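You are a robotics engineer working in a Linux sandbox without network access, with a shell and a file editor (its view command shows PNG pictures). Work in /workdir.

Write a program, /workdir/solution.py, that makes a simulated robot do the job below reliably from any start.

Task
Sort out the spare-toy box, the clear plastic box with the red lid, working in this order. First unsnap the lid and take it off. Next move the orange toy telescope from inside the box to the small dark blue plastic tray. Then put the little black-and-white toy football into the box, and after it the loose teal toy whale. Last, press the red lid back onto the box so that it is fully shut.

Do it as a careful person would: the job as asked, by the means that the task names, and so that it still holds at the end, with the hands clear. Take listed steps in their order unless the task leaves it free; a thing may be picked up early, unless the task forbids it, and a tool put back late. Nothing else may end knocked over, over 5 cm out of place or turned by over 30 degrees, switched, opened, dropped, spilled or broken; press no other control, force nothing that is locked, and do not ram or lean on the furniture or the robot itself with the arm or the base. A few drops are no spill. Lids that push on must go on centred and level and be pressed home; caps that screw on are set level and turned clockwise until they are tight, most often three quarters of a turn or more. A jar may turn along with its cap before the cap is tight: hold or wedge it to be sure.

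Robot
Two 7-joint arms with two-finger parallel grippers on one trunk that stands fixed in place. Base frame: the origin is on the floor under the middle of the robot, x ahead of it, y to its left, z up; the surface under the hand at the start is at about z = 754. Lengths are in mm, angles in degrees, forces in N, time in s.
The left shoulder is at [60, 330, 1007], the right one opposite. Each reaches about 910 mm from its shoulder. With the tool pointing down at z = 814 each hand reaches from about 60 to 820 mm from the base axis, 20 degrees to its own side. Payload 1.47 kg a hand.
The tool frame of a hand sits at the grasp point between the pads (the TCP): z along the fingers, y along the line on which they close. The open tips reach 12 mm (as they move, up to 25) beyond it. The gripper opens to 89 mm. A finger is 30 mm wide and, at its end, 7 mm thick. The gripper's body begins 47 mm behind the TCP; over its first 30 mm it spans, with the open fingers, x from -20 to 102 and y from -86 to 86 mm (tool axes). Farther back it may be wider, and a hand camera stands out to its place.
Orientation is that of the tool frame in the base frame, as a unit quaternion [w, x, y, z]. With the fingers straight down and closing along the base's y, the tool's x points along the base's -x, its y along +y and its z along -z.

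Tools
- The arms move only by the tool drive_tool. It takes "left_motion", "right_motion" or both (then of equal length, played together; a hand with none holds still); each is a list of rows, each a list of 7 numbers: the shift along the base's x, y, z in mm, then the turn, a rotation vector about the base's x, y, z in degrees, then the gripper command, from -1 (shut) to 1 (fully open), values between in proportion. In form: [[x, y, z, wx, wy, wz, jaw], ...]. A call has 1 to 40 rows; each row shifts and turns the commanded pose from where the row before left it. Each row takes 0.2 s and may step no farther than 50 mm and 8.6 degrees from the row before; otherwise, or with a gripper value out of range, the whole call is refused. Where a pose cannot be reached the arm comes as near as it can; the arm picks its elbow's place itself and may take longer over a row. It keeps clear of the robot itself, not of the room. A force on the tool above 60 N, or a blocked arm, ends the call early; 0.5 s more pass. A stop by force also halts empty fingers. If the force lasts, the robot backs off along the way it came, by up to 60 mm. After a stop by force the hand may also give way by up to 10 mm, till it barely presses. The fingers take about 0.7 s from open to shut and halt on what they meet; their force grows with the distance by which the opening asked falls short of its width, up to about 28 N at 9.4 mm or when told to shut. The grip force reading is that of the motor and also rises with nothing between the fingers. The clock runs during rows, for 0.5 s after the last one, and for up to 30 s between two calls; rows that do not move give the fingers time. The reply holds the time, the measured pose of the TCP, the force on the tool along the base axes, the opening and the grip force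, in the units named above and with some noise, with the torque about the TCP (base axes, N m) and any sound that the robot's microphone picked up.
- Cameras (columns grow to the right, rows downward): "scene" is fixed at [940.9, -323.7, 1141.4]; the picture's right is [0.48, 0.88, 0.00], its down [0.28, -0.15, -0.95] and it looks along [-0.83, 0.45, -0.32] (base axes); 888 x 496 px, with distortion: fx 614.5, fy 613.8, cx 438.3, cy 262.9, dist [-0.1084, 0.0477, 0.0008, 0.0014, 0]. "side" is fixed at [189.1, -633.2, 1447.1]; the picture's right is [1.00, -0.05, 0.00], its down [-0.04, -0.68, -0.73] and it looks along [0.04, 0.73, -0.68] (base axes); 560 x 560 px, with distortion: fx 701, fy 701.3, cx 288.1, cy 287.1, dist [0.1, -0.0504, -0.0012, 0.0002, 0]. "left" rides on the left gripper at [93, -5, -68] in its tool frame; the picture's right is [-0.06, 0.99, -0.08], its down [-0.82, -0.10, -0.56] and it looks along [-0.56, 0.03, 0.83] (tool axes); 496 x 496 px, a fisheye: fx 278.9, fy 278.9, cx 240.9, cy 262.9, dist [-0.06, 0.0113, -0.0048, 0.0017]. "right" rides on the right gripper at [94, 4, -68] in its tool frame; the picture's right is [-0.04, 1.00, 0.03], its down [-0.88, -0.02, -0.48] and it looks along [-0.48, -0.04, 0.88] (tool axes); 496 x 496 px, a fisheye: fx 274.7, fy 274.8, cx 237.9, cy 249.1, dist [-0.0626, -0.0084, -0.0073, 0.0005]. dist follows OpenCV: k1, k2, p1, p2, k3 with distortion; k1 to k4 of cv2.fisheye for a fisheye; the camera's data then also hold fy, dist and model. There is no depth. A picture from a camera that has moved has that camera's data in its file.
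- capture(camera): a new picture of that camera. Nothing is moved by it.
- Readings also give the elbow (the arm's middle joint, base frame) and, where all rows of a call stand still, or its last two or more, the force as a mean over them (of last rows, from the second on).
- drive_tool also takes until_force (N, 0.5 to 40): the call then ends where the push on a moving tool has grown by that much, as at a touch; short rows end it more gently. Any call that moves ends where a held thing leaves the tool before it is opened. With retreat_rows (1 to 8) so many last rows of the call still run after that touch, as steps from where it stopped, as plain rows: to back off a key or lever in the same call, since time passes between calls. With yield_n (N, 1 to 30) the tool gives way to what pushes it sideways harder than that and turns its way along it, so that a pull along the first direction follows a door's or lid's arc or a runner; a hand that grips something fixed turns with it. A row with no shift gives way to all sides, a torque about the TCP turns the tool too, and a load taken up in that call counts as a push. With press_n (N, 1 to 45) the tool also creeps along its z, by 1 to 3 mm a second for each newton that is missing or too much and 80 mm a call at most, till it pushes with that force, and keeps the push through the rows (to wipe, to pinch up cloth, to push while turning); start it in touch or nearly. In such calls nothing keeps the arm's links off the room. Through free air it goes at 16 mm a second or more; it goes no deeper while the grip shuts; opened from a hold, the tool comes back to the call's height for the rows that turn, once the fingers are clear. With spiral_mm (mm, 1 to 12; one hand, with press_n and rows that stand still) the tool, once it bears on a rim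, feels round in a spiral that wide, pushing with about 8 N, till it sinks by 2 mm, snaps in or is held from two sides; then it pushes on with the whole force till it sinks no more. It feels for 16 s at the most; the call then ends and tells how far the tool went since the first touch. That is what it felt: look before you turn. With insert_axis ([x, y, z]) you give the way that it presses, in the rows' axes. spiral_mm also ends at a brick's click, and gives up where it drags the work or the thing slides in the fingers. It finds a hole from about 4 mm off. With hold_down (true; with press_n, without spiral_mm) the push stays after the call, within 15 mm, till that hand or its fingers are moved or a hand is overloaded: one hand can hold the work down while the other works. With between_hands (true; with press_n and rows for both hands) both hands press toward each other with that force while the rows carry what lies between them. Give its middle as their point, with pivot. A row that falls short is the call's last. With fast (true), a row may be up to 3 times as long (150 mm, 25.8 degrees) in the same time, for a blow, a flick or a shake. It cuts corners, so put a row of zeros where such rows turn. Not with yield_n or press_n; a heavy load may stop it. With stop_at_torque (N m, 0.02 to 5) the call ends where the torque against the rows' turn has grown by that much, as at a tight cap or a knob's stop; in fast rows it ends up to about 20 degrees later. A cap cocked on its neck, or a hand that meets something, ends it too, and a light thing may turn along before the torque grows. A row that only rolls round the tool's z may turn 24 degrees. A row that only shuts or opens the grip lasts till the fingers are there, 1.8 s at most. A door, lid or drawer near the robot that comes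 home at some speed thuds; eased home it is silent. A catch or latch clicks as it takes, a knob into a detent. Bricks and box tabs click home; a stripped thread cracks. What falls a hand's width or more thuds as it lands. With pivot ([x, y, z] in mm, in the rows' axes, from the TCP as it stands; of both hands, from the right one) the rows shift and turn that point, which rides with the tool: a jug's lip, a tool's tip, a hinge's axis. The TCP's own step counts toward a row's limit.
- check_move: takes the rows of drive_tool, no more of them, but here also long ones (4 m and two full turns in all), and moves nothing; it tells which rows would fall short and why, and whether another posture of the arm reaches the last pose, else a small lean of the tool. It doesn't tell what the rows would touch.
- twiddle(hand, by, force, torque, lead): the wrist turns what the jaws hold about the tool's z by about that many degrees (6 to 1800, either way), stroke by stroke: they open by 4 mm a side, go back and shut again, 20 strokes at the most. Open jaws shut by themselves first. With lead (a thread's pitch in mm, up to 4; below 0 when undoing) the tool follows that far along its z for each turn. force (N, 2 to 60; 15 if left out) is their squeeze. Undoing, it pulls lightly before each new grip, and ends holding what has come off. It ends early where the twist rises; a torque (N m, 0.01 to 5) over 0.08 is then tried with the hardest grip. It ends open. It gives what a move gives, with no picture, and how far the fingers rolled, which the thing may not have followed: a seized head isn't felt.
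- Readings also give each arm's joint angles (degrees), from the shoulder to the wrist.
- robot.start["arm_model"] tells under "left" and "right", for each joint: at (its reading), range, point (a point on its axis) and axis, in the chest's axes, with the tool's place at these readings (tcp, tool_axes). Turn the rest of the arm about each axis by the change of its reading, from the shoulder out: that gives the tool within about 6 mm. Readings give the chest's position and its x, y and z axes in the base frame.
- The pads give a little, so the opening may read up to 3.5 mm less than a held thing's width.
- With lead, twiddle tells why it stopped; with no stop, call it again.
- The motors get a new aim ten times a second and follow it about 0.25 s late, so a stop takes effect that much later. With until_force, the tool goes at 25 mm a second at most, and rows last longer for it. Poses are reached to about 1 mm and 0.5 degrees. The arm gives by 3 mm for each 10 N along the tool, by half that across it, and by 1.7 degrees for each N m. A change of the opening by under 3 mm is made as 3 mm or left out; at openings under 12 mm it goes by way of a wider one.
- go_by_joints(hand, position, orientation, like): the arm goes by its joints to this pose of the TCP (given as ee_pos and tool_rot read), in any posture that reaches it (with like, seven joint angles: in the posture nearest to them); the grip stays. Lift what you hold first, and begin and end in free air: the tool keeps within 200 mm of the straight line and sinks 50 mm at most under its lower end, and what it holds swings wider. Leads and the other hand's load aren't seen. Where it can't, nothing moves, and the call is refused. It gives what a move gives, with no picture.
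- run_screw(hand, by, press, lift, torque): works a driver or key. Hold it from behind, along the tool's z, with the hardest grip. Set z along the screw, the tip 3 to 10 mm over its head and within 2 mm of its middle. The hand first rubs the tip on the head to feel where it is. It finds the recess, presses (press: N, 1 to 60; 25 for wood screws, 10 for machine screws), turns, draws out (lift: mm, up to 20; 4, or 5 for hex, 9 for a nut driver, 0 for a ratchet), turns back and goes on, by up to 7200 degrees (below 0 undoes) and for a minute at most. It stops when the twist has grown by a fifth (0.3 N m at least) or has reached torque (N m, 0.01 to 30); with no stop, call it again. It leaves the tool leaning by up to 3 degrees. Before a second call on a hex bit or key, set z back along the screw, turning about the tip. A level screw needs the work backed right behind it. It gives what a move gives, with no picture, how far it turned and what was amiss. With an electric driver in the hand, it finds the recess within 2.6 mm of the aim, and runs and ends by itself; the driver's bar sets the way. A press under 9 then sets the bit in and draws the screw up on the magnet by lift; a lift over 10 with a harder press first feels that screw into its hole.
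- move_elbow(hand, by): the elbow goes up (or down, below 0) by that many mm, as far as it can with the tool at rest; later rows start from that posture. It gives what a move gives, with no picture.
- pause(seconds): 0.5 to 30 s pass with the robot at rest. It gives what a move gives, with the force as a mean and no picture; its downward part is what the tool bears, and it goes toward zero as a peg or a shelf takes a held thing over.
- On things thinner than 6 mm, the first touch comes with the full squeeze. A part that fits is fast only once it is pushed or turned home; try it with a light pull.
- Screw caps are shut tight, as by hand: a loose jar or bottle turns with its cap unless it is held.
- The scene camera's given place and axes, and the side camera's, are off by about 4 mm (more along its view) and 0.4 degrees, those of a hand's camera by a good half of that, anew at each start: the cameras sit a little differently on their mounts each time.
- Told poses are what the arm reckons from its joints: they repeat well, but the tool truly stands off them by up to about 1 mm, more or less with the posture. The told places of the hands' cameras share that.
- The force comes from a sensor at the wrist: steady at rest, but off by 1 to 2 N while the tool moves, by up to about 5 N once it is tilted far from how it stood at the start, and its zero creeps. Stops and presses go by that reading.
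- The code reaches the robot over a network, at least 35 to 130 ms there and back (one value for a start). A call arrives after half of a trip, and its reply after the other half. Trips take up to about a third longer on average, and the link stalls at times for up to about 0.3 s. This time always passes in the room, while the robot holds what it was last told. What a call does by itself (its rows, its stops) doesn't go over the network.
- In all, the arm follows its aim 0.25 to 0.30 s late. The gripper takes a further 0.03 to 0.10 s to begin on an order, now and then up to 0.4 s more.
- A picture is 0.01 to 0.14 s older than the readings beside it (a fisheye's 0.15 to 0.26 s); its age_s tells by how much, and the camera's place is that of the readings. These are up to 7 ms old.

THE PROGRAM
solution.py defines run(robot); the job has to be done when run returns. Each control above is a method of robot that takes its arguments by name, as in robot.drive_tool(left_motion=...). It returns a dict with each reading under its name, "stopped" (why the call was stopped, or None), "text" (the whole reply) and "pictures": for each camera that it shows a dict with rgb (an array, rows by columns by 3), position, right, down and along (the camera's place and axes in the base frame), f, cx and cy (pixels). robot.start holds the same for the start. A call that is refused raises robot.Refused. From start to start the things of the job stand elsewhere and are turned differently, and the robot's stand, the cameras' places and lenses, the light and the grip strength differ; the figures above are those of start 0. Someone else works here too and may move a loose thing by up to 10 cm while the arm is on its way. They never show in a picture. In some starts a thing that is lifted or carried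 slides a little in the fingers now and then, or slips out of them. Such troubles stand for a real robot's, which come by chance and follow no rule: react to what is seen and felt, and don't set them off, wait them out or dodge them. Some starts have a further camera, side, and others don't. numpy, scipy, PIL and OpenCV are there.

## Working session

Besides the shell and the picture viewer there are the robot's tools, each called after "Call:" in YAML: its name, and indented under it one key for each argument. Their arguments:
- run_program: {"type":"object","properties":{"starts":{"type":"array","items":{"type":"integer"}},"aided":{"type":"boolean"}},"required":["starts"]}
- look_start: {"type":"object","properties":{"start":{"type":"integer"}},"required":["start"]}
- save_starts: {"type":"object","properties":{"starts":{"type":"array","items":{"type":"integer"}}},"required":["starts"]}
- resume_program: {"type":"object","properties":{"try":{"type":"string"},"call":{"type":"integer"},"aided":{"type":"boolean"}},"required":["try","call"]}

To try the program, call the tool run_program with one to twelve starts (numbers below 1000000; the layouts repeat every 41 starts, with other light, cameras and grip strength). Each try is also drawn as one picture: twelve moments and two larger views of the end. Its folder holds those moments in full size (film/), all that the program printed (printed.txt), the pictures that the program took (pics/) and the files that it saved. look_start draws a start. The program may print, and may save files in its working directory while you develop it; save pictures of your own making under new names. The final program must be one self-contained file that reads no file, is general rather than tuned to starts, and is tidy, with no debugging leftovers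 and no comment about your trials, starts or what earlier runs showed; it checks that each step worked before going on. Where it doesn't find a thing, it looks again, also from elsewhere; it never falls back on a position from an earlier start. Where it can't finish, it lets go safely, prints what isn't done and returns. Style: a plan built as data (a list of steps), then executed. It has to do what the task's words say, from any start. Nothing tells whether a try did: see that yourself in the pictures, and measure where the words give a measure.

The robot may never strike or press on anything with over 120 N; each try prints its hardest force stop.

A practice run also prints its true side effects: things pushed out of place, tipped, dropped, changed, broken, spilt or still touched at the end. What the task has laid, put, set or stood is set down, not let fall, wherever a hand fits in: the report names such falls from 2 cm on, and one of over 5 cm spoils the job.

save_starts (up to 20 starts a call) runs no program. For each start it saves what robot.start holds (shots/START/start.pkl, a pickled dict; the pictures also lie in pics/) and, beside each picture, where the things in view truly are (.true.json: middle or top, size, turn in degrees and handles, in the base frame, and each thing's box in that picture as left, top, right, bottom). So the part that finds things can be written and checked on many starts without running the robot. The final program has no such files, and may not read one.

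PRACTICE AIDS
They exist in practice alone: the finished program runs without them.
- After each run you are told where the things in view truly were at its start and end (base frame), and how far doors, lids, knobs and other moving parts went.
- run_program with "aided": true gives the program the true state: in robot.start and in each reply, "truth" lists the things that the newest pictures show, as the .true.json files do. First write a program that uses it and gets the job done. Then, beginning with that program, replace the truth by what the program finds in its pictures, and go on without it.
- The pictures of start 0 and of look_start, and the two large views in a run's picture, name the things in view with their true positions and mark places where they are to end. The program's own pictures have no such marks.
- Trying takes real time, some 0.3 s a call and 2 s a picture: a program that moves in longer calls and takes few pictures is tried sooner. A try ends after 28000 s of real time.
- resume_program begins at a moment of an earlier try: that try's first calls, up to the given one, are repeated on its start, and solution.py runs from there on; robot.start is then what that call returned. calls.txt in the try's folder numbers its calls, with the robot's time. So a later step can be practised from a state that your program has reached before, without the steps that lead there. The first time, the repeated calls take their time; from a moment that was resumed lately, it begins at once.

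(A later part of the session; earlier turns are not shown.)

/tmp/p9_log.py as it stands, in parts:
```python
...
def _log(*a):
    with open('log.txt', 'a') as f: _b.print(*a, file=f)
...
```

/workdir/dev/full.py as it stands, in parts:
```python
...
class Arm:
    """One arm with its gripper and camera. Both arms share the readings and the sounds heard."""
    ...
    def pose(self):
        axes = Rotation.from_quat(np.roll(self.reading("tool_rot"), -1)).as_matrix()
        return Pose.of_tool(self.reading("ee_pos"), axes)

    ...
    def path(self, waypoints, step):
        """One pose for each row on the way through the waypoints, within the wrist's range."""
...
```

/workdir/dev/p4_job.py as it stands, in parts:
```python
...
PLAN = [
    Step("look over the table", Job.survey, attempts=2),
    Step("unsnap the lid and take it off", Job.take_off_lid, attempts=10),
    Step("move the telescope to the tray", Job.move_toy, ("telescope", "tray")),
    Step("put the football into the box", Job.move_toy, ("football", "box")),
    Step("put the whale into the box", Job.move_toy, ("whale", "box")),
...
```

Call:
run_program:
  starts: [30,31,32,33,34,35,36,37,38,39,40]

```text
start 30: the simulator could not run this start; take another

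start 31: the simulator could not run this start; take another

start 32: the program ran to its end; ended at 276 s after 155 calls; force stops 0; side effects: none; picture: runs/026_start32/film.png
truly, at the start (base frame, mm): spare toy box middle [367.0, 133.0, 787.0], turned 180.0 degrees; toy telescope middle [367.0, 133.0, 771.0], turned 90.0 degrees; toy tray top [294.0, -98.0, 761.0], turned 22.0 degrees; toy football middle [255.0, 127.0, 765.0], turned -130.0 degrees; spares box top [367.0, 133.0, 761.0], turned 180.0 degrees; toy whale middle [406.0, -195.0, 764.0], turned -167.0 degrees; lid middle [367.0, 133.0, 816.0], turned 180.0 degrees; small tray middle [294.0, -98.0, 770.0], turned 22.0 degrees; flask cup middle [699.0, -339.0, 989.0], turned 167.0 degrees; toy spade middle [660.0, -113.0, 760.0], turned 170.0 degrees; ink-stained blank top left dust flap middle [462.0, 400.0, 758.0], turned to -0.0 degrees (shut -30.0, open 110.0); ink-stained blank barcode panel middle [511.0, 388.0, 758.0], turned to 3.0 degrees (shut 1.0, open 179.0); toy dinosaur middle [680.0, -119.0, 762.0], turned 100.0 degrees; toy fish middle [681.0, -34.0, 764.0], turned -64.0 degrees; ink-stained blank front panel middle [516.0, 409.0, 759.0], turned to 3.0 degrees (shut 1.0, open 179.0); toy bear middle [668.0, 0.0, 764.0], turned -133.0 degrees
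truly, at the end (base frame, mm): spare toy box middle [369.0, 128.0, 787.0], turned 179.0 degrees; toy telescope middle [294.0, -97.0, 771.0], turned 21.0 degrees; toy tray top [294.0, -98.0, 761.0], turned 22.0 degrees; toy football middle [338.0, 133.0, 769.0], turned 135.0 degrees; spares box top [369.0, 128.0, 761.0], turned 179.0 degrees; toy whale middle [395.0, 126.0, 768.0], turned -163.0 degrees; ink-stained blank top lid tab middle [456.0, 444.0, 757.0], turned to 0.0 degrees (shut 0.0, open 90.0); ink-stained blank top left dust flap middle [462.0, 400.0, 758.0], turned to -0.0 degrees (shut -30.0, open 110.0); ink-stained blank top lid middle [470.0, 440.0, 757.0], turned to 90.0 degrees (shut 0.0, open 100.0); ink-stained blank top right dust flap middle [478.0, 461.0, 759.0], turned to 0.0 degrees (shut -30.0, open 110.0); mug middle [547.0, -459.0, 808.0], turned 60.0 degrees; ink-stained blank front panel middle [516.0, 409.0, 759.0], turned to 3.0 degrees (shut 1.0, open 179.0); ink-stained blank barcode panel middle [511.0, 388.0, 758.0], turned to 3.0 degrees (shut 1.0, open 179.0); ink-stained blank side panel middle [527.0, 448.0, 759.0], turned to 3.0 degrees (shut 3.0, open 90.0); sponge middle [517.0, 587.0, 773.0]; ink-stained blank bottom left dust flap middle [560.0, 375.0, 758.0], turned to -0.0 degrees (shut -30.0, open 110.0)
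truly, parts that move: ink-stained blank top left dust flap turns from -30 (shut) to 110 (open) degrees: -0 at the start, -0 to -0 on the way, -0 at the end; ink-stained blank barcode panel turns from 1 (shut) to 179 (open) degrees: 3 at the start, 3 to 3 on the way, 3 at the end; ink-stained blank front panel turns from 1 (shut) to 179 (open) degrees: 3 at the start, 3 to 3 on the way, 3 at the end; ink-stained blank top lid turns from 0 (shut) to 100 (open) degrees: 90 at the start, 90 to 90 on the way, 90 at the end; ink-stained blank top lid tab turns from 0 (shut) to 90 (open) degrees: 0 at the start, 0 to 0 on the way, 0 at the end; ink-stained blank bottom flap turns from 0 (shut) to 100 (open) degrees: 90 at the start, 90 to 90 on the way, 90 at the end; ink-stained blank top right dust flap turns from -30 (shut) to 110 (open) degrees: 0 at the start, 0 to 0 on the way, 0 at the end; ink-stained blank side panel turns from 3 (shut) to 90 (open) degrees: 3 at the start, 3 to 3 on the way, 3 at the end
press the lid back onto the box: the left arm was stopped in row 8 (left hand): the held thing left the tool; the commanded pose is now the measured one
press the lid back onto the box: the left arm was stopped in row 8 (left hand): the held thing left the tool; the commanded pose is now the measured one

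start 33: the program ran to its end; ended at 153 s after 93 calls; force stops 0; side effects: none; picture: runs/026_start33/film.png
truly, at the start (base frame, mm): spare toy box middle [428.0, 159.0, 787.0], turned 170.0 degrees; toy telescope middle [428.0, 159.0, 770.0], turned 80.0 degrees; toy tray top [366.0, -208.0, 760.0], turned -133.0 degrees; toy football middle [280.0, 106.0, 765.0], turned 126.0 degrees; spares box top [428.0, 159.0, 760.0], turned 170.0 degrees; toy whale middle [505.0, -205.0, 764.0], turned -54.0 degrees; lid middle [428.0, 159.0, 816.0], turned 170.0 degrees; small tray middle [366.0, -208.0, 768.0], turned -133.0 degrees; ink-stained blank top lid tab middle [515.0, 436.0, 757.0], turned to 0.0 degrees (shut 0.0, open 90.0); ink-stained blank top left dust flap middle [558.0, 427.0, 757.0], turned to -0.0 degrees (shut -30.0, open 110.0); flask cup middle [787.0, -279.0, 988.0], turned 128.0 degrees; ink-stained blank top lid middle [523.0, 448.0, 757.0], turned to 90.0 degrees (shut 0.0, open 100.0); ink-stained blank top right dust flap middle [507.0, 463.0, 758.0], turned to 0.0 degrees (shut -30.0, open 110.0); wrapped card stack middle [729.0, 226.0, 788.0], turned -105.0 degrees; toy spade middle [737.0, -64.0, 759.0], turned 173.0 degrees; wrapped card stack middle [719.0, 305.0, 788.0], turned 165.0 degrees
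truly, at the end (base frame, mm): spare toy box middle [412.0, 206.0, 787.0], turned -174.0 degrees; toy telescope middle [414.0, 206.0, 770.0], turned 100.0 degrees; toy tray top [366.0, -208.0, 760.0], turned -133.0 degrees; toy football middle [280.0, 106.0, 765.0], turned 126.0 degrees; spares box top [412.0, 206.0, 760.0], turned -174.0 degrees; toy whale middle [505.0, -205.0, 764.0], turned -54.0 degrees; lid middle [396.0, 342.0, 770.0], turned -174.0 degrees; ink-stained blank top lid tab middle [515.0, 436.0, 757.0], turned to 0.0 degrees (shut 0.0, open 90.0); ink-stained blank top right dust flap middle [507.0, 463.0, 758.0], turned to 0.0 degrees (shut -30.0, open 110.0); ink-stained blank top lid middle [523.0, 448.0, 757.0], turned to 90.0 degrees (shut 0.0, open 100.0); ink-stained blank top left dust flap middle [558.0, 427.0, 757.0], turned to -0.0 degrees (shut -30.0, open 110.0); ink-stained blank side panel middle [535.0, 504.0, 758.0], turned to 3.0 degrees (shut 3.0, open 90.0); ink-stained blank middle [554.0, 492.0, 757.0], turned 145.0 degrees; ink-stained blank front panel middle [569.0, 481.0, 758.0], turned to 3.0 degrees (shut 1.0, open 179.0); ink-stained blank barcode panel middle [587.0, 469.0, 757.0], turned to 3.0 degrees (shut 1.0, open 179.0); ink-stained blank bottom right dust flap middle [564.0, 546.0, 758.0], turned to 0.0 degrees (shut -30.0, open 110.0)
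truly, parts that move: ink-stained blank top lid tab turns from 0 (shut) to 90 (open) degrees: 0 at the start, 0 to 0 on the way, 0 at the end; ink-stained blank top left dust flap turns from -30 (shut) to 110 (open) degrees: -0 at the start, -0 to -0 on the way, -0 at the end; ink-stained blank top lid turns from 0 (shut) to 100 (open) degrees: 90 at the start, 90 to 90 on the way, 90 at the end; ink-stained blank top right dust flap turns from -30 (shut) to 110 (open) degrees: 0 at the start, 0 to 0 on the way, 0 at the end; ink-stained blank front panel turns from 1 (shut) to 179 (open) degrees: 3 at the start, 3 to 3 on the way, 3 at the end; ink-stained blank side panel turns from 3 (shut) to 90 (open) degrees: 3 at the start, 3 to 3 on the way, 3 at the end; ink-stained blank barcode panel turns from 1 (shut) to 179 (open) degrees: 3 at the start, 3 to 3 on the way, 3 at the end; ink-stained blank bottom flap turns from 0 (shut) to 100 (open) degrees: 90 at the start, 90 to 90 on the way, 90 at the end
unsnap the lid and take it off: the right hand fell short of its aim
unsnap the lid and take it off: the right hand fell short of its aim
unsnap the lid and take it off: the right hand fell short of its aim
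unsnap the lid and take it off: the right hand fell short of its aim
unsnap the lid and take it off: the right hand fell short of its aim
unsnap the lid and take it off: the right hand fell short of its aim
unsnap the lid and take it off: the right hand fell short of its aim
unsnap the lid and take it off: the right hand fell short of its aim
unsnap the lid and take it off: the right hand fell short of its aim
unsnap the lid and take it off: the right hand fell short of its aim
take the hands clear: the right hand fell short of its aim
take the hands clear: the right hand fell short of its aim
take the hands clear: the right hand fell short of its aim
Not done: unsnap the lid and take it off
Not done: move the telescope to the tray
Not done: put the football into the box
Not done: put the whale into the box
Not done: press the lid back onto the box
Not done: take the hands clear

start 34: the program ran to its end; ended at 221 s after 108 calls; force stops 0; side effects: none; picture: runs/026_start34/film.png
truly, at the start (base frame, mm): spare toy box middle [445.0, 139.0, 788.0], turned 177.0 degrees; toy telescope middle [445.0, 139.0, 771.0], turned 87.0 degrees; toy tray top [380.0, -30.0, 762.0], turned 3.0 degrees; toy football middle [471.0, -115.0, 766.0], turned 120.0 degrees; spares box top [445.0, 139.0, 761.0], turned 177.0 degrees; toy whale middle [378.0, -185.0, 765.0], turned 56.0 degrees; lid middle [445.0, 139.0, 817.0], turned 177.0 degrees; small tray middle [380.0, -30.0, 770.0], turned 3.0 degrees; toy spade middle [746.0, -100.0, 760.0], turned 172.0 degrees; toy dinosaur middle [765.0, -105.0, 763.0], turned 102.0 degrees; wrapped card stack middle [746.0, 191.0, 788.0], turned -106.0 degrees; flask cup middle [782.0, -386.0, 989.0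], turned 168.0 degrees; wrapped card stack middle [739.0, 268.0, 788.0], turned 164.0 degrees; wrapped card stack middle [745.0, 189.0, 780.0], turned -105.0 degrees; ink-stained blank top left dust flap middle [601.0, 424.0, 758.0], turned to -0.0 degrees (shut -30.0, open 110.0); wrapped card stack middle [737.0, 268.0, 780.0], turned 165.0 degrees
truly, at the end (base frame, mm): spare toy box middle [447.0, 131.0, 788.0], turned 176.0 degrees; toy telescope middle [382.0, -30.0, 771.0], turned 6.0 degrees; toy tray top [380.0, -30.0, 762.0], turned 3.0 degrees; toy football middle [415.0, 109.0, 770.0], turned 130.0 degrees; spares box top [447.0, 131.0, 761.0], turned 176.0 degrees; toy whale middle [480.0, 132.0, 769.0], turned 13.0 degrees; ink-stained blank top lid tab middle [571.0, 456.0, 758.0], turned to 0.0 degrees (shut 0.0, open 90.0); ink-stained blank top right dust flap middle [578.0, 482.0, 759.0], turned to 0.0 degrees (shut -30.0, open 110.0); ink-stained blank top lid middle [584.0, 461.0, 758.0], turned to 90.0 degrees (shut 0.0, open 100.0); lid middle [447.0, 131.0, 817.0], turned 176.0 degrees; ink-stained blank top left dust flap middle [601.0, 424.0, 758.0], turned to -0.0 degrees (shut -30.0, open 110.0); ink-stained blank side panel middle [625.0, 501.0, 759.0], turned to 3.0 degrees (shut 3.0, open 90.0); ink-stained blank middle [633.0, 481.0, 758.0], turned 112.0 degrees; ink-stained blank front panel middle [640.0, 464.0, 760.0], turned to 3.0 degrees (shut 1.0, open 179.0)
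truly, parts that move: ink-stained blank top left dust flap turns from -30 (shut) to 110 (open) degrees: -0 at the start, -0 to -0 on the way, -0 at the end; ink-stained blank top lid tab turns from 0 (shut) to 90 (open) degrees: 0 at the start, 0 to 0 on the way, 0 at the end; ink-stained blank top lid turns from 0 (shut) to 100 (open) degrees: 90 at the start, 90 to 90 on the way, 90 at the end; ink-stained blank top right dust flap turns from -30 (shut) to 110 (open) degrees: 0 at the start, 0 to 0 on the way, 0 at the end; ink-stained blank front panel turns from 1 (shut) to 179 (open) degrees: 3 at the start, 3 to 3 on the way, 3 at the end; ink-stained blank side panel turns from 3 (shut) to 90 (open) degrees: 3 at the start, 3 to 3 on the way, 3 at the end; ink-stained blank bottom flap turns from 0 (shut) to 100 (open) degrees: 90 at the start, 90 to 90 on the way, 90 at the end; ink-stained blank barcode panel turns from 1 (shut) to 179 (open) degrees: 3 at the start, 3 to 3 on the way, 3 at the end

start 35: the program ran to its end; ended at 213 s after 108 calls; force stops 0; side effects: none; picture: runs/026_start35/film.png
truly, at the start (base frame, mm): spare toy box middle [365.0, 82.0, 787.0], turned 168.0 degrees; toy telescope middle [365.0, 82.0, 770.0], turned 78.0 degrees; toy tray top [437.0, -233.0, 760.0], turned 167.0 degrees; toy football middle [366.0, 4.0, 765.0], turned 40.0 degrees; spares box top [365.0, 82.0, 760.0], turned 168.0 degrees; toy whale middle [320.0, -291.0, 764.0], turned 3.0 degrees; lid middle [365.0, 82.0, 816.0], turned 168.0 degrees; small tray middle [437.0, -233.0, 768.0], turned 167.0 degrees; ink-stained blank top left dust flap middle [531.0, 329.0, 757.0], turned to -0.0 degrees (shut -30.0, open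 110.0); wrapped card stack middle [660.0, 214.0, 789.0], turned 160.0 degrees; wrapped card stack middle [663.0, 135.0, 789.0], turned -110.0 degrees; flask cup middle [664.0, -433.0, 988.0], turned 53.0 degrees; wrapped card stack middle [660.0, 213.0, 780.0], turned 161.0 degrees; wrapped card stack middle [663.0, 134.0, 780.0], turned -110.0 degrees; ink-stained blank top lid tab middle [502.0, 362.0, 757.0], turned to 0.0 degrees (shut 0.0, open 90.0); ink-stained blank top lid middle [515.0, 366.0, 757.0], turned to 90.0 degrees (shut 0.0, open 100.0)
truly, at the end (base frame, mm): spare toy box middle [371.0, 76.0, 787.0], turned 168.0 degrees; toy telescope middle [435.0, -232.0, 770.0], turned 160.0 degrees; toy tray top [437.0, -233.0, 760.0], turned 167.0 degrees; toy football middle [339.0, 85.0, 769.0], turned 39.0 degrees; spares box top [371.0, 76.0, 760.0], turned 168.0 degrees; toy whale middle [404.0, 74.0, 768.0], turned 5.0 degrees; mug middle [551.0, -478.0, 802.0], turned 49.0 degrees; ink-stained blank top right dust flap middle [510.0, 388.0, 758.0], turned to 0.0 degrees (shut -30.0, open 110.0); ink-stained blank top lid tab middle [502.0, 362.0, 757.0], turned to 0.0 degrees (shut 0.0, open 90.0); flask cup middle [664.0, -433.0, 988.0], turned 53.0 degrees; ink-stained blank top lid middle [515.0, 366.0, 757.0], turned to 90.0 degrees (shut 0.0, open 100.0); sponge middle [534.0, 563.0, 773.0]; small tray middle [437.0, -233.0, 768.0], turned 167.0 degrees; ink-stained blank top left dust flap middle [531.0, 329.0, 757.0], turned to -0.0 degrees (shut -30.0, open 110.0); ink-stained blank side panel middle [558.0, 405.0, 758.0], turned to 3.0 degrees (shut 3.0, open 90.0); ink-stained blank middle [565.0, 384.0, 757.0], turned 109.0 degrees
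truly, parts that move: ink-stained blank top left dust flap turns from -30 (shut) to 110 (open) degrees: -0 at the start, -0 to -0 on the way, -0 at the end; ink-stained blank top lid tab turns from 0 (shut) to 90 (open) degrees: 0 at the start, 0 to 0 on the way, 0 at the end; ink-stained blank top lid turns from 0 (shut) to 100 (open) degrees: 90 at the start, 90 to 90 on the way, 90 at the end; ink-stained blank top right dust flap turns from -30 (shut) to 110 (open) degrees: 0 at the start, 0 to 0 on the way, 0 at the end; ink-stained blank front panel turns from 1 (shut) to 179 (open) degrees: 3 at the start, 3 to 3 on the way, 3 at the end; ink-stained blank side panel turns from 3 (shut) to 90 (open) degrees: 3 at the start, 3 to 3 on the way, 3 at the end; ink-stained blank barcode panel turns from 1 (shut) to 179 (open) degrees: 3 at the start, 3 to 3 on the way, 3 at the end; ink-stained blank bottom flap turns from 0 (shut) to 100 (open) degrees: 90 at the start, 90 to 90 on the way, 90 at the end

start 36: the program ran to its end; ended at 241 s after 123 calls; force stops 0; side effects: none; picture: runs/026_start36/film.png
truly, at the start (base frame, mm): spare toy box middle [383.0, 154.0, 775.0], turned -155.0 degrees; toy telescope middle [383.0, 154.0, 758.0], turned 115.0 degrees; toy tray top [321.0, -155.0, 749.0], turned 6.0 degrees; toy football middle [305.0, 66.0, 753.0], turned 80.0 degrees; toy whale middle [510.0, -86.0, 752.0], turned -126.0 degrees; small tray middle [321.0, -155.0, 757.0], turned 6.0 degrees; lid middle [383.0, 154.0, 804.0], turned -155.0 degrees; wrapped card stack middle [668.0, 335.0, 777.0], turned 168.0 degrees; wrapped card stack middle [682.0, 258.0, 777.0], turned -102.0 degrees; wrapped card stack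 middle [667.0, 334.0, 768.0], turned 169.0 degrees; wrapped card stack middle [682.0, 257.0, 768.0], turned -101.0 degrees; wrapped card stack middle [667.0, 335.0, 759.0], turned 168.0 degrees; flask cup middle [745.0, -248.0, 976.0], turned 159.0 degrees; wrapped card stack middle [682.0, 258.0, 759.0], turned -102.0 degrees; wrapped card stack middle [667.0, 334.0, 751.0], turned 169.0 degrees; bag of card stacks middle [691.0, 299.0, 763.0]
truly, at the end (base frame, mm): spare toy box middle [387.0, 148.0, 775.0], turned -155.0 degrees; toy telescope middle [323.0, -157.0, 758.0], turned 6.0 degrees; toy tray top [321.0, -153.0, 749.0], turned 6.0 degrees; toy football middle [357.0, 140.0, 757.0], turned 162.0 degrees; spares box top [387.0, 148.0, 748.0], turned -155.0 degrees; toy whale middle [414.0, 155.0, 756.0], turned -140.0 degrees; ink-stained blank top left dust flap middle [455.0, 514.0, 745.0], turned to -0.0 degrees (shut -30.0, open 110.0); ink-stained blank top lid tab middle [450.0, 557.0, 745.0], turned to 0.0 degrees (shut 0.0, open 90.0); ink-stained blank top lid middle [464.0, 553.0, 745.0], turned to 90.0 degrees (shut 0.0, open 100.0); ink-stained blank barcode panel middle [503.0, 499.0, 745.0], turned to 3.0 degrees (shut 1.0, open 179.0); ink-stained blank top right dust flap middle [472.0, 574.0, 746.0], turned to 0.0 degrees (shut -30.0, open 110.0); ink-stained blank front panel middle [510.0, 521.0, 747.0], turned to 3.0 degrees (shut 1.0, open 179.0); ink-stained blank side panel middle [521.0, 559.0, 746.0], turned to 3.0 degrees (shut 3.0, open 90.0); lid middle [387.0, 148.0, 804.0], turned -155.0 degrees; ink-stained blank bottom flap middle [561.0, 506.0, 747.0], turned to 90.0 degrees (shut 0.0, open 100.0); sponge middle [492.0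, 662.0, 761.0]
truly, parts that move: ink-stained blank top left dust flap turns from -30 (shut) to 110 (open) degrees: -0 at the start, -0 to -0 on the way, -0 at the end; ink-stained blank barcode panel turns from 1 (shut) to 179 (open) degrees: 3 at the start, 3 to 3 on the way, 3 at the end; ink-stained blank front panel turns from 1 (shut) to 179 (open) degrees: 3 at the start, 3 to 3 on the way, 3 at the end; ink-stained blank top lid tab turns from 0 (shut) to 90 (open) degrees: 0 at the start, 0 to 0 on the way, 0 at the end; ink-stained blank top lid turns from 0 (shut) to 100 (open) degrees: 90 at the start, 90 to 90 on the way, 90 at the end; ink-stained blank top right dust flap turns from -30 (shut) to 110 (open) degrees: 0 at the start, 0 to 0 on the way, 0 at the end; ink-stained blank side panel turns from 3 (shut) to 90 (open) degrees: 3 at the start, 3 to 3 on the way, 3 at the end; ink-stained blank bottom flap turns from 0 (shut) to 100 (open) degrees: 90 at the start, 90 to 90 on the way, 90 at the end

start 37: the program ran to its end; ended at 223 s after 108 calls; force stops 0; side effects: none; picture: runs/026_start37/film.png
truly, at the start (base frame, mm): spare toy box middle [357.0, 80.0, 780.0], turned 174.0 degrees; toy telescope middle [357.0, 80.0, 763.0], turned 84.0 degrees; toy tray top [266.0, -268.0, 754.0], turned 163.0 degrees; toy football middle [448.0, -134.0, 758.0], turned -94.0 degrees; spares box top [357.0, 80.0, 753.0], turned 174.0 degrees; toy whale middle [432.0, -12.0, 757.0], turned 13.0 degrees; flask cup middle [566.0, -403.0, 981.0], turned 59.0 degrees; lid middle [357.0, 80.0, 809.0], turned 174.0 degrees; vacuum flask middle [566.0, -403.0, 876.0], turned 59.0 degrees; wrapped card stack middle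 [654.0, 215.0, 781.0], turned 161.0 degrees; wrapped card stack middle [658.0, 136.0, 781.0], turned -109.0 degrees; wrapped card stack middle [653.0, 215.0, 772.0], turned 162.0 degrees; ink-stained blank top left dust flap middle [498.0, 362.0, 750.0], turned to -0.0 degrees (shut -30.0, open 110.0); wrapped card stack middle [658.0, 135.0, 772.0], turned -108.0 degrees; ink-stained blank top lid tab middle [457.0, 378.0, 750.0], turned to 0.0 degrees (shut 0.0, open 90.0); wrapped card stack middle [653.0, 216.0, 764.0], turned 161.0 degrees
truly, at the end (base frame, mm): spare toy box middle [357.0, 75.0, 780.0], turned 174.0 degrees; toy telescope middle [268.0, -269.0, 763.0], turned -17.0 degrees; toy tray top [266.0, -268.0, 754.0], turned 163.0 degrees; toy football middle [327.0, 67.0, 762.0], turned -8.0 degrees; spares box top [357.0, 75.0, 753.0], turned 174.0 degrees; toy whale middle [390.0, 74.0, 761.0], turned 14.0 degrees; flask cup middle [566.0, -403.0, 981.0], turned 59.0 degrees; vacuum flask middle [566.0, -403.0, 876.0], turned 59.0 degrees; ink-stained blank top right dust flap middle [454.0, 405.0, 751.0], turned to 0.0 degrees (shut -30.0, open 110.0); small tray middle [266.0, -268.0, 762.0], turned 163.0 degrees; ink-stained blank top lid tab middle [457.0, 378.0, 750.0], turned to 0.0 degrees (shut 0.0, open 90.0); ink-stained blank top lid middle [467.0, 388.0, 750.0], turned to 90.0 degrees (shut 0.0, open 100.0); ink-stained blank side panel middle [489.0, 441.0, 751.0], turned to 3.0 degrees (shut 3.0, open 90.0); ink-stained blank middle [505.0, 426.0, 750.0], turned 135.0 degrees; ink-stained blank top left dust flap middle [498.0, 362.0, 750.0], turned to -0.0 degrees (shut -30.0, open 110.0); ink-stained blank front panel middle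 [518.0, 413.0, 752.0], turned to 3.0 degrees (shut 1.0, open 179.0)
truly, parts that move: ink-stained blank top left dust flap turns from -30 (shut) to 110 (open) degrees: -0 at the start, -0 to -0 on the way, -0 at the end; ink-stained blank top lid tab turns from 0 (shut) to 90 (open) degrees: 0 at the start, 0 to 0 on the way, 0 at the end; ink-stained blank top lid turns from 0 (shut) to 100 (open) degrees: 90 at the start, 90 to 90 on the way, 90 at the end; ink-stained blank top right dust flap turns from -30 (shut) to 110 (open) degrees: 0 at the start, 0 to 0 on the way, 0 at the end; ink-stained blank barcode panel turns from 1 (shut) to 179 (open) degrees: 3 at the start, 3 to 3 on the way, 3 at the end; ink-stained blank front panel turns from 1 (shut) to 179 (open) degrees: 3 at the start, 3 to 3 on the way, 3 at the end; ink-stained blank side panel turns from 3 (shut) to 90 (open) degrees: 3 at the start, 3 to 3 on the way, 3 at the end; ink-stained blank bottom right dust flap turns from -30 (shut) to 110 (open) degrees: 0 at the start, 0 to 0 on the way, 0 at the end

start 38: the program ran to its end; ended at 100 s after 67 calls; force stops 0; side effects: none; picture: runs/026_start38/film.png
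truly, at the start (base frame, mm): spare toy box middle [381.0, 58.0, 777.0], turned 160.0 degrees; toy telescope middle [381.0, 58.0, 761.0], turned 70.0 degrees; toy tray top [412.0, -303.0, 751.0], turned -141.0 degrees; toy football middle [274.0, -316.0, 755.0], turned -18.0 degrees; spares box top [381.0, 58.0, 751.0], turned 160.0 degrees; toy whale middle [316.0, -201.0, 754.0], turned 122.0 degrees; lid middle [381.0, 58.0, 806.0], turned 160.0 degrees; wrapped card stack middle [678.0, 102.0, 779.0], turned -110.0 degrees; wrapped card stack middle [678.0, 101.0, 770.0], turned -108.0 degrees; wrapped card stack middle [678.0, 102.0, 762.0], turned -109.0 degrees; wrapped card stack middle [674.0, 181.0, 779.0], turned 160.0 degrees; small tray middle [412.0, -303.0, 760.0], turned -141.0 degrees; flask cup middle [658.0, -444.0, 979.0], turned 88.0 degrees; wrapped card stack middle [678.0, 101.0, 753.0], turned -108.0 degrees; wrapped card stack middle [674.0, 180.0, 770.0], turned 161.0 degrees; bag of card stacks middle [692.0, 143.0, 765.0]
truly, at the end (base frame, mm): spare toy box middle [380.0, 55.0, 777.0], turned 160.0 degrees; toy telescope middle [380.0, 55.0, 761.0], turned 70.0 degrees; toy tray top [412.0, -303.0, 751.0], turned -141.0 degrees; toy football middle [274.0, -316.0, 755.0], turned -18.0 degrees; spares box top [380.0, 55.0, 751.0], turned 160.0 degrees; toy whale middle [316.0, -201.0, 754.0], turned 122.0 degrees; lid middle [426.0, 185.0, 760.0], turned 160.0 degrees; ink-stained blank top left dust flap middle [547.0, 343.0, 748.0], turned to -0.0 degrees (shut -30.0, open 110.0); ink-stained blank top lid tab middle [518.0, 375.0, 747.0], turned to 0.0 degrees (shut 0.0, open 90.0); ink-stained blank top lid middle [531.0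, 380.0, 747.0], turned to 90.0 degrees (shut 0.0, open 100.0); ink-stained blank top right dust flap middle [526.0, 402.0, 748.0], turned to 0.0 degrees (shut -30.0, open 110.0); ink-stained blank barcode panel middle [594.0, 359.0, 748.0], turned to 3.0 degrees (shut 1.0, open 179.0); ink-stained blank front panel middle [587.0, 380.0, 749.0], turned to 3.0 degrees (shut 1.0, open 179.0); ink-stained blank middle [581.0, 397.0, 747.0], turned 109.0 degrees; ink-stained blank side panel middle [574.0, 418.0, 748.0], turned to 3.0 degrees (shut 3.0, open 90.0); wrapped card stack middle [674.0, 181.0, 779.0], turned 160.0 degrees
truly, parts that move: ink-stained blank top left dust flap turns from -30 (shut) to 110 (open) degrees: -0 at the start, -0 to -0 on the way, -0 at the end; ink-stained blank top lid tab turns from 0 (shut) to 90 (open) degrees: 0 at the start, 0 to 0 on the way, 0 at the end; ink-stained blank top lid turns from 0 (shut) to 100 (open) degrees: 90 at the start, 90 to 90 on the way, 90 at the end; ink-stained blank top right dust flap turns from -30 (shut) to 110 (open) degrees: 0 at the start, 0 to 0 on the way, 0 at the end; ink-stained blank front panel turns from 1 (shut) to 179 (open) degrees: 3 at the start, 3 to 3 on the way, 3 at the end; ink-stained blank side panel turns from 3 (shut) to 90 (open) degrees: 3 at the start, 3 to 3 on the way, 3 at the end; ink-stained blank barcode panel turns from 1 (shut) to 179 (open) degrees: 3 at the start, 3 to 3 on the way, 3 at the end
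unsnap the lid and take it off: the right hand fell short of its aim
unsnap the lid and take it off: the right hand fell short of its aim
unsnap the lid and take it off: the right hand fell short of its aim
unsnap the lid and take it off: the right hand fell short of its aim
unsnap the lid and take it off: the right hand fell short of its aim
unsnap the lid and take it off: the right hand fell short of its aim
unsnap the lid and take it off: the right hand fell short of its aim
unsnap the lid and take it off: the right hand fell short of its aim
unsnap the lid and take it off: the right hand fell short of its aim
unsnap the lid and take it off: the right hand fell short of its aim
take the hands clear: the right hand fell short of its aim
take the hands clear: the right hand fell short of its aim
take the hands clear: the right hand fell short of its aim
Not done: unsnap the lid and take it off
Not done: move the telescope to the tray
Not done: put the football into the box
Not done: put the whale into the box
Not done: press the lid back onto the box
Not done: take the hands clear

start 39: the program ran to its end; ended at 217 s after 108 calls; force stops 0; side effects: none; picture: runs/026_start39/film.png
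truly, at the start (base frame, mm): spare toy box middle [391.0, 113.0, 782.0], turned 178.0 degrees; toy telescope middle [391.0, 113.0, 765.0], turned 88.0 degrees; toy tray top [444.0, -255.0, 755.0], turned 124.0 degrees; toy football middle [432.0, -88.0, 760.0], turned -98.0 degrees; spares box top [391.0, 113.0, 755.0], turned 178.0 degrees; toy whale middle [474.0, -127.0, 759.0], turned 109.0 degrees; lid middle [391.0, 113.0, 811.0], turned 178.0 degrees; small tray middle [444.0, -255.0, 763.0], turned 124.0 degrees; flask cup middle [728.0, -352.0, 983.0], turned 154.0 degrees; vacuum flask middle [728.0, -352.0, 878.0], turned 154.0 degrees; mug middle [615.0, -431.0, 801.0], turned 84.0 degrees; toy spade middle [688.0, -103.0, 754.0], turned 172.0 degrees
truly, at the end (base frame, mm): spare toy box middle [393.0, 101.0, 782.0], turned -180.0 degrees; toy telescope middle [446.0, -249.0, 765.0], turned 124.0 degrees; toy tray top [444.0, -255.0, 755.0], turned 124.0 degrees; toy football middle [363.0, 80.0, 764.0], turned 171.0 degrees; spares box top [393.0, 101.0, 755.0], turned -180.0 degrees; toy whale middle [421.0, 100.0, 763.0], turned -160.0 degrees; ink-stained blank top lid tab middle [512.0, 452.0, 752.0], turned to 0.0 degrees (shut 0.0, open 90.0); ink-stained blank top right dust flap middle [519.0, 479.0, 753.0], turned to 0.0 degrees (shut -30.0, open 110.0); ink-stained blank top lid middle [525.0, 458.0, 752.0], turned to 90.0 degrees (shut 0.0, open 100.0); small tray middle [444.0, -255.0, 763.0], turned 124.0 degrees; ink-stained blank top left dust flap middle [543.0, 421.0, 752.0], turned to -0.0 degrees (shut -30.0, open 110.0); sponge middle [530.0, 606.0, 768.0]; ink-stained blank side panel middle [566.0, 498.0, 753.0], turned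 to 3.0 degrees (shut 3.0, open 90.0); mug middle [615.0, -431.0, 801.0], turned 84.0 degrees; ink-stained blank middle [574.0, 477.0, 752.0], turned 112.0 degrees; ink-stained blank front panel middle [581.0, 460.0, 753.0], turned to 3.0 degrees (shut 1.0, open 179.0)
truly, parts that move: ink-stained blank top left dust flap turns from -30 (shut) to 110 (open) degrees: -0 at the start, -0 to -0 on the way, -0 at the end; ink-stained blank top lid tab turns from 0 (shut) to 90 (open) degrees: 0 at the start, 0 to 0 on the way, 0 at the end; ink-stained blank top lid turns from 0 (shut) to 100 (open) degrees: 90 at the start, 90 to 90 on the way, 90 at the end; ink-stained blank top right dust flap turns from -30 (shut) to 110 (open) degrees: 0 at the start, 0 to 0 on the way, 0 at the end; ink-stained blank front panel turns from 1 (shut) to 179 (open) degrees: 3 at the start, 3 to 3 on the way, 3 at the end; ink-stained blank side panel turns from 3 (shut) to 90 (open) degrees: 3 at the start, 3 to 3 on the way, 3 at the end; ink-stained blank bottom flap turns from 0 (shut) to 100 (open) degrees: 90 at the start, 90 to 90 on the way, 90 at the end; ink-stained blank barcode panel turns from 1 (shut) to 179 (open) degrees: 3 at the start, 3 to 3 on the way, 3 at the end

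start 40: the program ran to its end; ended at 311 s after 165 calls; force stops 0; side effects: none; picture: runs/026_start40/film.png
truly, at the start (base frame, mm): spare toy box middle [501.0, 149.0, 777.0], turned 177.0 degrees; toy telescope middle [501.0, 149.0, 760.0], turned 87.0 degrees; toy tray top [542.0, -81.0, 750.0], turned 77.0 degrees; toy football middle [377.0, -134.0, 755.0], turned 135.0 degrees; toy whale middle [437.0, -185.0, 754.0], turned -26.0 degrees; lid middle [501.0, 149.0, 806.0], turned 177.0 degrees; small tray middle [542.0, -81.0, 759.0], turned 77.0 degrees; flask cup middle [758.0, -355.0, 978.0], turned 87.0 degrees; mug middle [575.0, -446.0, 792.0], turned 71.0 degrees; vacuum flask middle [758.0, -355.0, 873.0], turned 87.0 degrees; toy spade middle [763.0, -122.0, 749.0], turned 164.0 degrees; toy dinosaur middle [782.0, -130.0, 752.0], turned 94.0 degrees
truly, at the end (base frame, mm): spare toy box middle [495.0, 141.0, 777.0], turned 179.0 degrees; toy telescope middle [543.0, -78.0, 760.0], turned 77.0 degrees; toy tray top [542.0, -81.0, 750.0], turned 77.0 degrees; toy football middle [463.0, 117.0, 759.0], turned -150.0 degrees; spares box top [495.0, 141.0, 750.0], turned 179.0 degrees; toy whale middle [528.0, 143.0, 758.0], turned 16.0 degrees; mug middle [575.0, -446.0, 792.0], turned 71.0 degrees; lid middle [495.0, 141.0, 806.0], turned 179.0 degrees
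truly, parts that move: ink-stained blank top left dust flap turns from -30 (shut) to 110 (open) degrees: -0 at the start, -0 to -0 on the way, -0 at the end; ink-stained blank top lid tab turns from 0 (shut) to 90 (open) degrees: 0 at the start, 0 to 0 on the way, 0 at the end; ink-stained blank top lid turns from 0 (shut) to 100 (open) degrees: 90 at the start, 90 to 90 on the way, 90 at the end; ink-stained blank top right dust flap turns from -30 (shut) to 110 (open) degrees: 0 at the start, 0 to 0 on the way, 0 at the end; ink-stained blank barcode panel turns from 1 (shut) to 179 (open) degrees: 3 at the start, 3 to 3 on the way, 3 at the end; ink-stained blank front panel turns from 1 (shut) to 179 (open) degrees: 3 at the start, 3 to 3 on the way, 3 at the end; ink-stained blank side panel turns from 3 (shut) to 90 (open) degrees: 3 at the start, 3 to 3 on the way, 3 at the end; ink-stained blank bottom flap turns from 0 (shut) to 100 (open) degrees: 90 at the start, 90 to 90 on the way, 90 at the end
press the lid back onto the box: the left arm was stopped in row 3 (left hand): the held thing left the tool; the commanded pose is now the measured one
press the lid back onto the box: the left hand felt nothing under it
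press the lid back onto the box: the left arm was stopped in row 5 (left hand): the held thing left the tool; the commanded pose is now the measured one
```

```bash
cd /workdir/runs/026_start38 && ls . pics film && cut -c1-260 calls.txt | sed -n 15,50p
```

```text
.:
calls.txt
film
film.png
pics
printed.txt
solution.py

film:
00_0s.png
01_7s.png
02_31s.png
03_39s.png
04_48s.png
05_55s.png
06_69s.png
07_75s.png
08_80s.png
09_86s.png
10_97s.png
11_100s.png

pics:
000_left.json
000_left.png
000_right.json
000_right.png
000_scene.json
000_scene.png
000_side.json
000_side.png
001_left.json
001_left.png
002_right.json
002_right.png
004_left.json
004_left.png
007_right.json
007_right.png
009_left.json
009_left.png
013_left.json
013_left.png
015_left.json
015_left.png
15 34.2 s drive_tool
16 35.1 s drive_tool
17 36.1 s drive_tool
18 39.4 s drive_tool
19 43.0 s drive_tool
20 47.7 s drive_tool
21 50.5 s drive_tool
22 52.1 s drive_tool
23 54.7 s drive_tool
24 55.9 s drive_tool
25 57.9 s drive_tool
26 63.2 s drive_tool
27 64.2 s drive_tool
28 65.6 s drive_tool
29 66.7 s drive_tool
30 69.2 s drive_tool
31 70.4 s drive_tool
32 71.2 s drive_tool
33 72.1 s drive_tool
34 72.9 s drive_tool
35 73.7 s drive_tool
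36 74.6 s drive_tool
37 75.4 s drive_tool
38 76.2 s drive_tool
39 77.1 s drive_tool
40 77.9 s drive_tool
41 78.7 s drive_tool
42 79.6 s drive_tool
43 80.4 s drive_tool
44 81.2 s drive_tool
45 82.1 s drive_tool
46 82.9 s drive_tool
47 83.7 s drive_tool
48 84.6 s drive_tool
49 85.4 s drive_tool
50 86.2 s drive_tool
```

View /workdir/runs/026_start38/film.png

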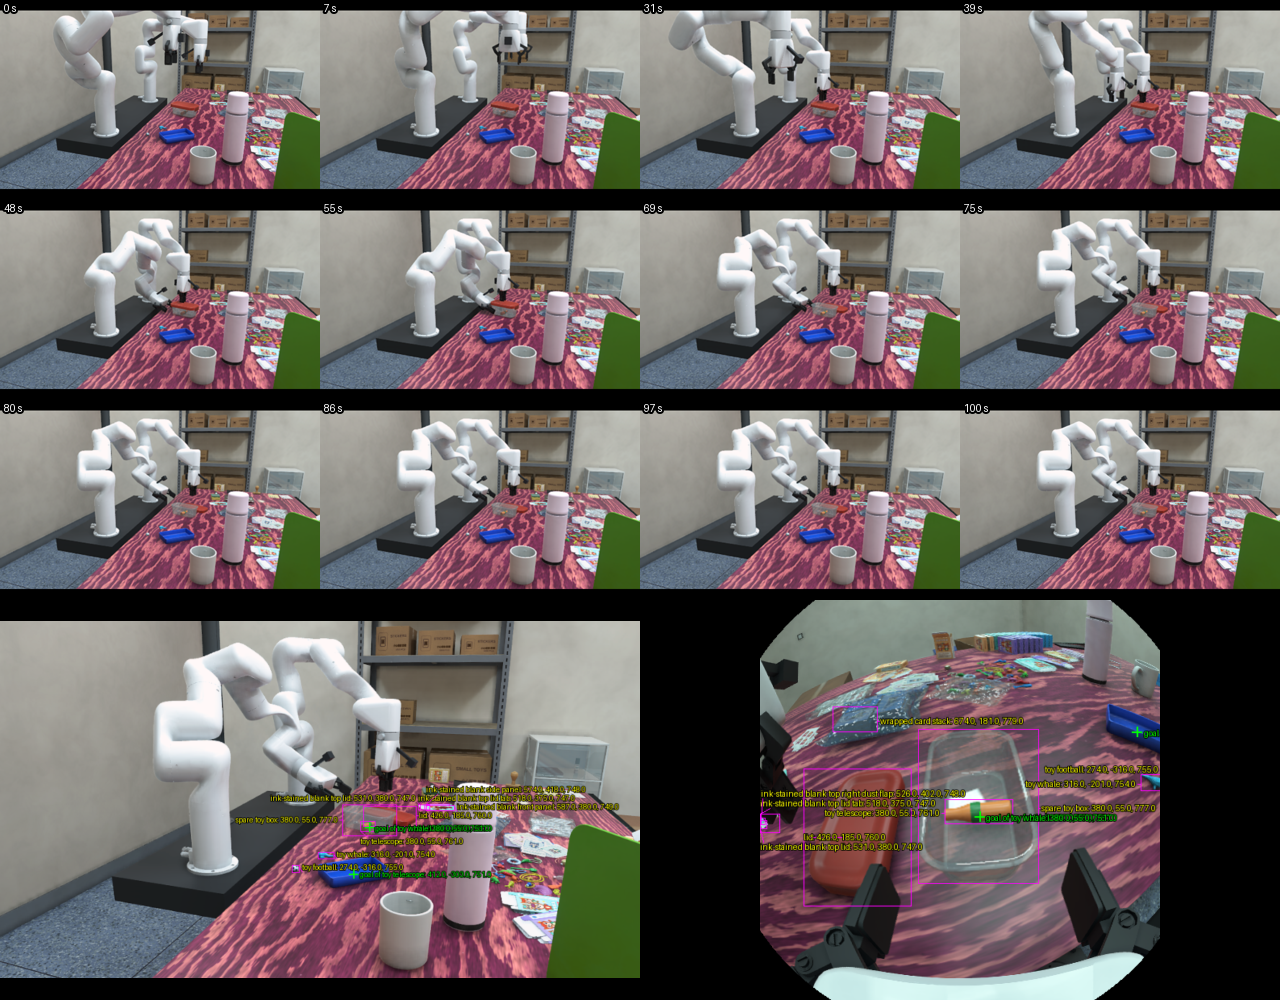

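View /workdir/runs/026_start33/film.png

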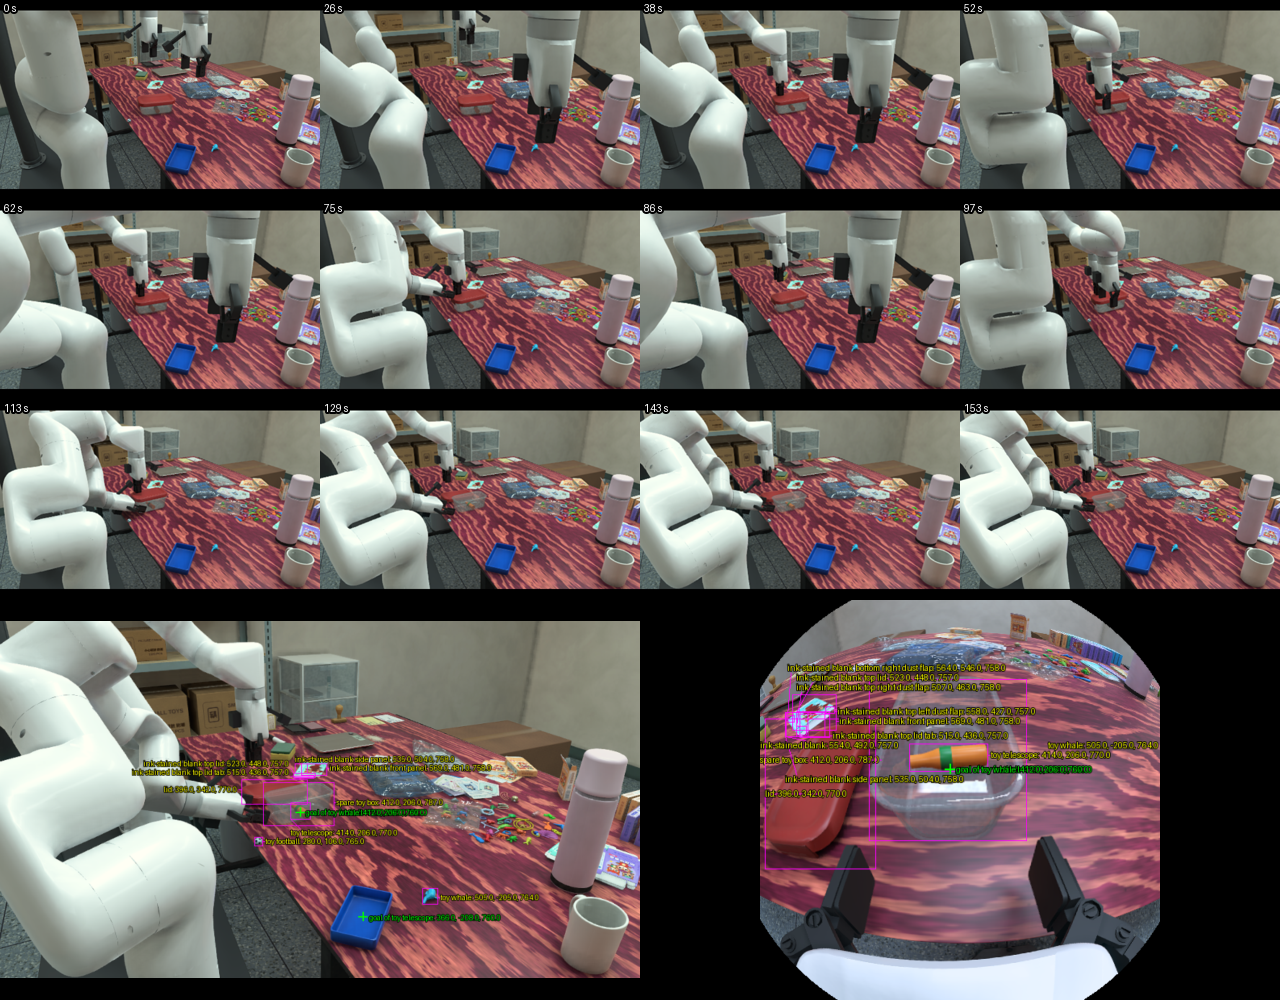

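```bash
cd /workdir/dev && cat > x6.py <<'E'

PLAN[:] = [PLAN[0], replace(PLAN[1], attempts=5)]
FINISH = replace(FINISH, attempts=1)
_drive = Arm.drive
def _drive2(s, path, **o):
    r = _drive(s, path, **o)
    if not r and np.linalg.norm(s.pose.tip - path[-1].tip) > 8:
        _log('SHORT aim', path[-1].tip, path[-1].heading, path[-1].tilt, 'rows', len(path)); _log(s.readings['text'])
    return r
Arm.drive = _drive2
E
./mk x6.py
```

```text
1397 full.py
```

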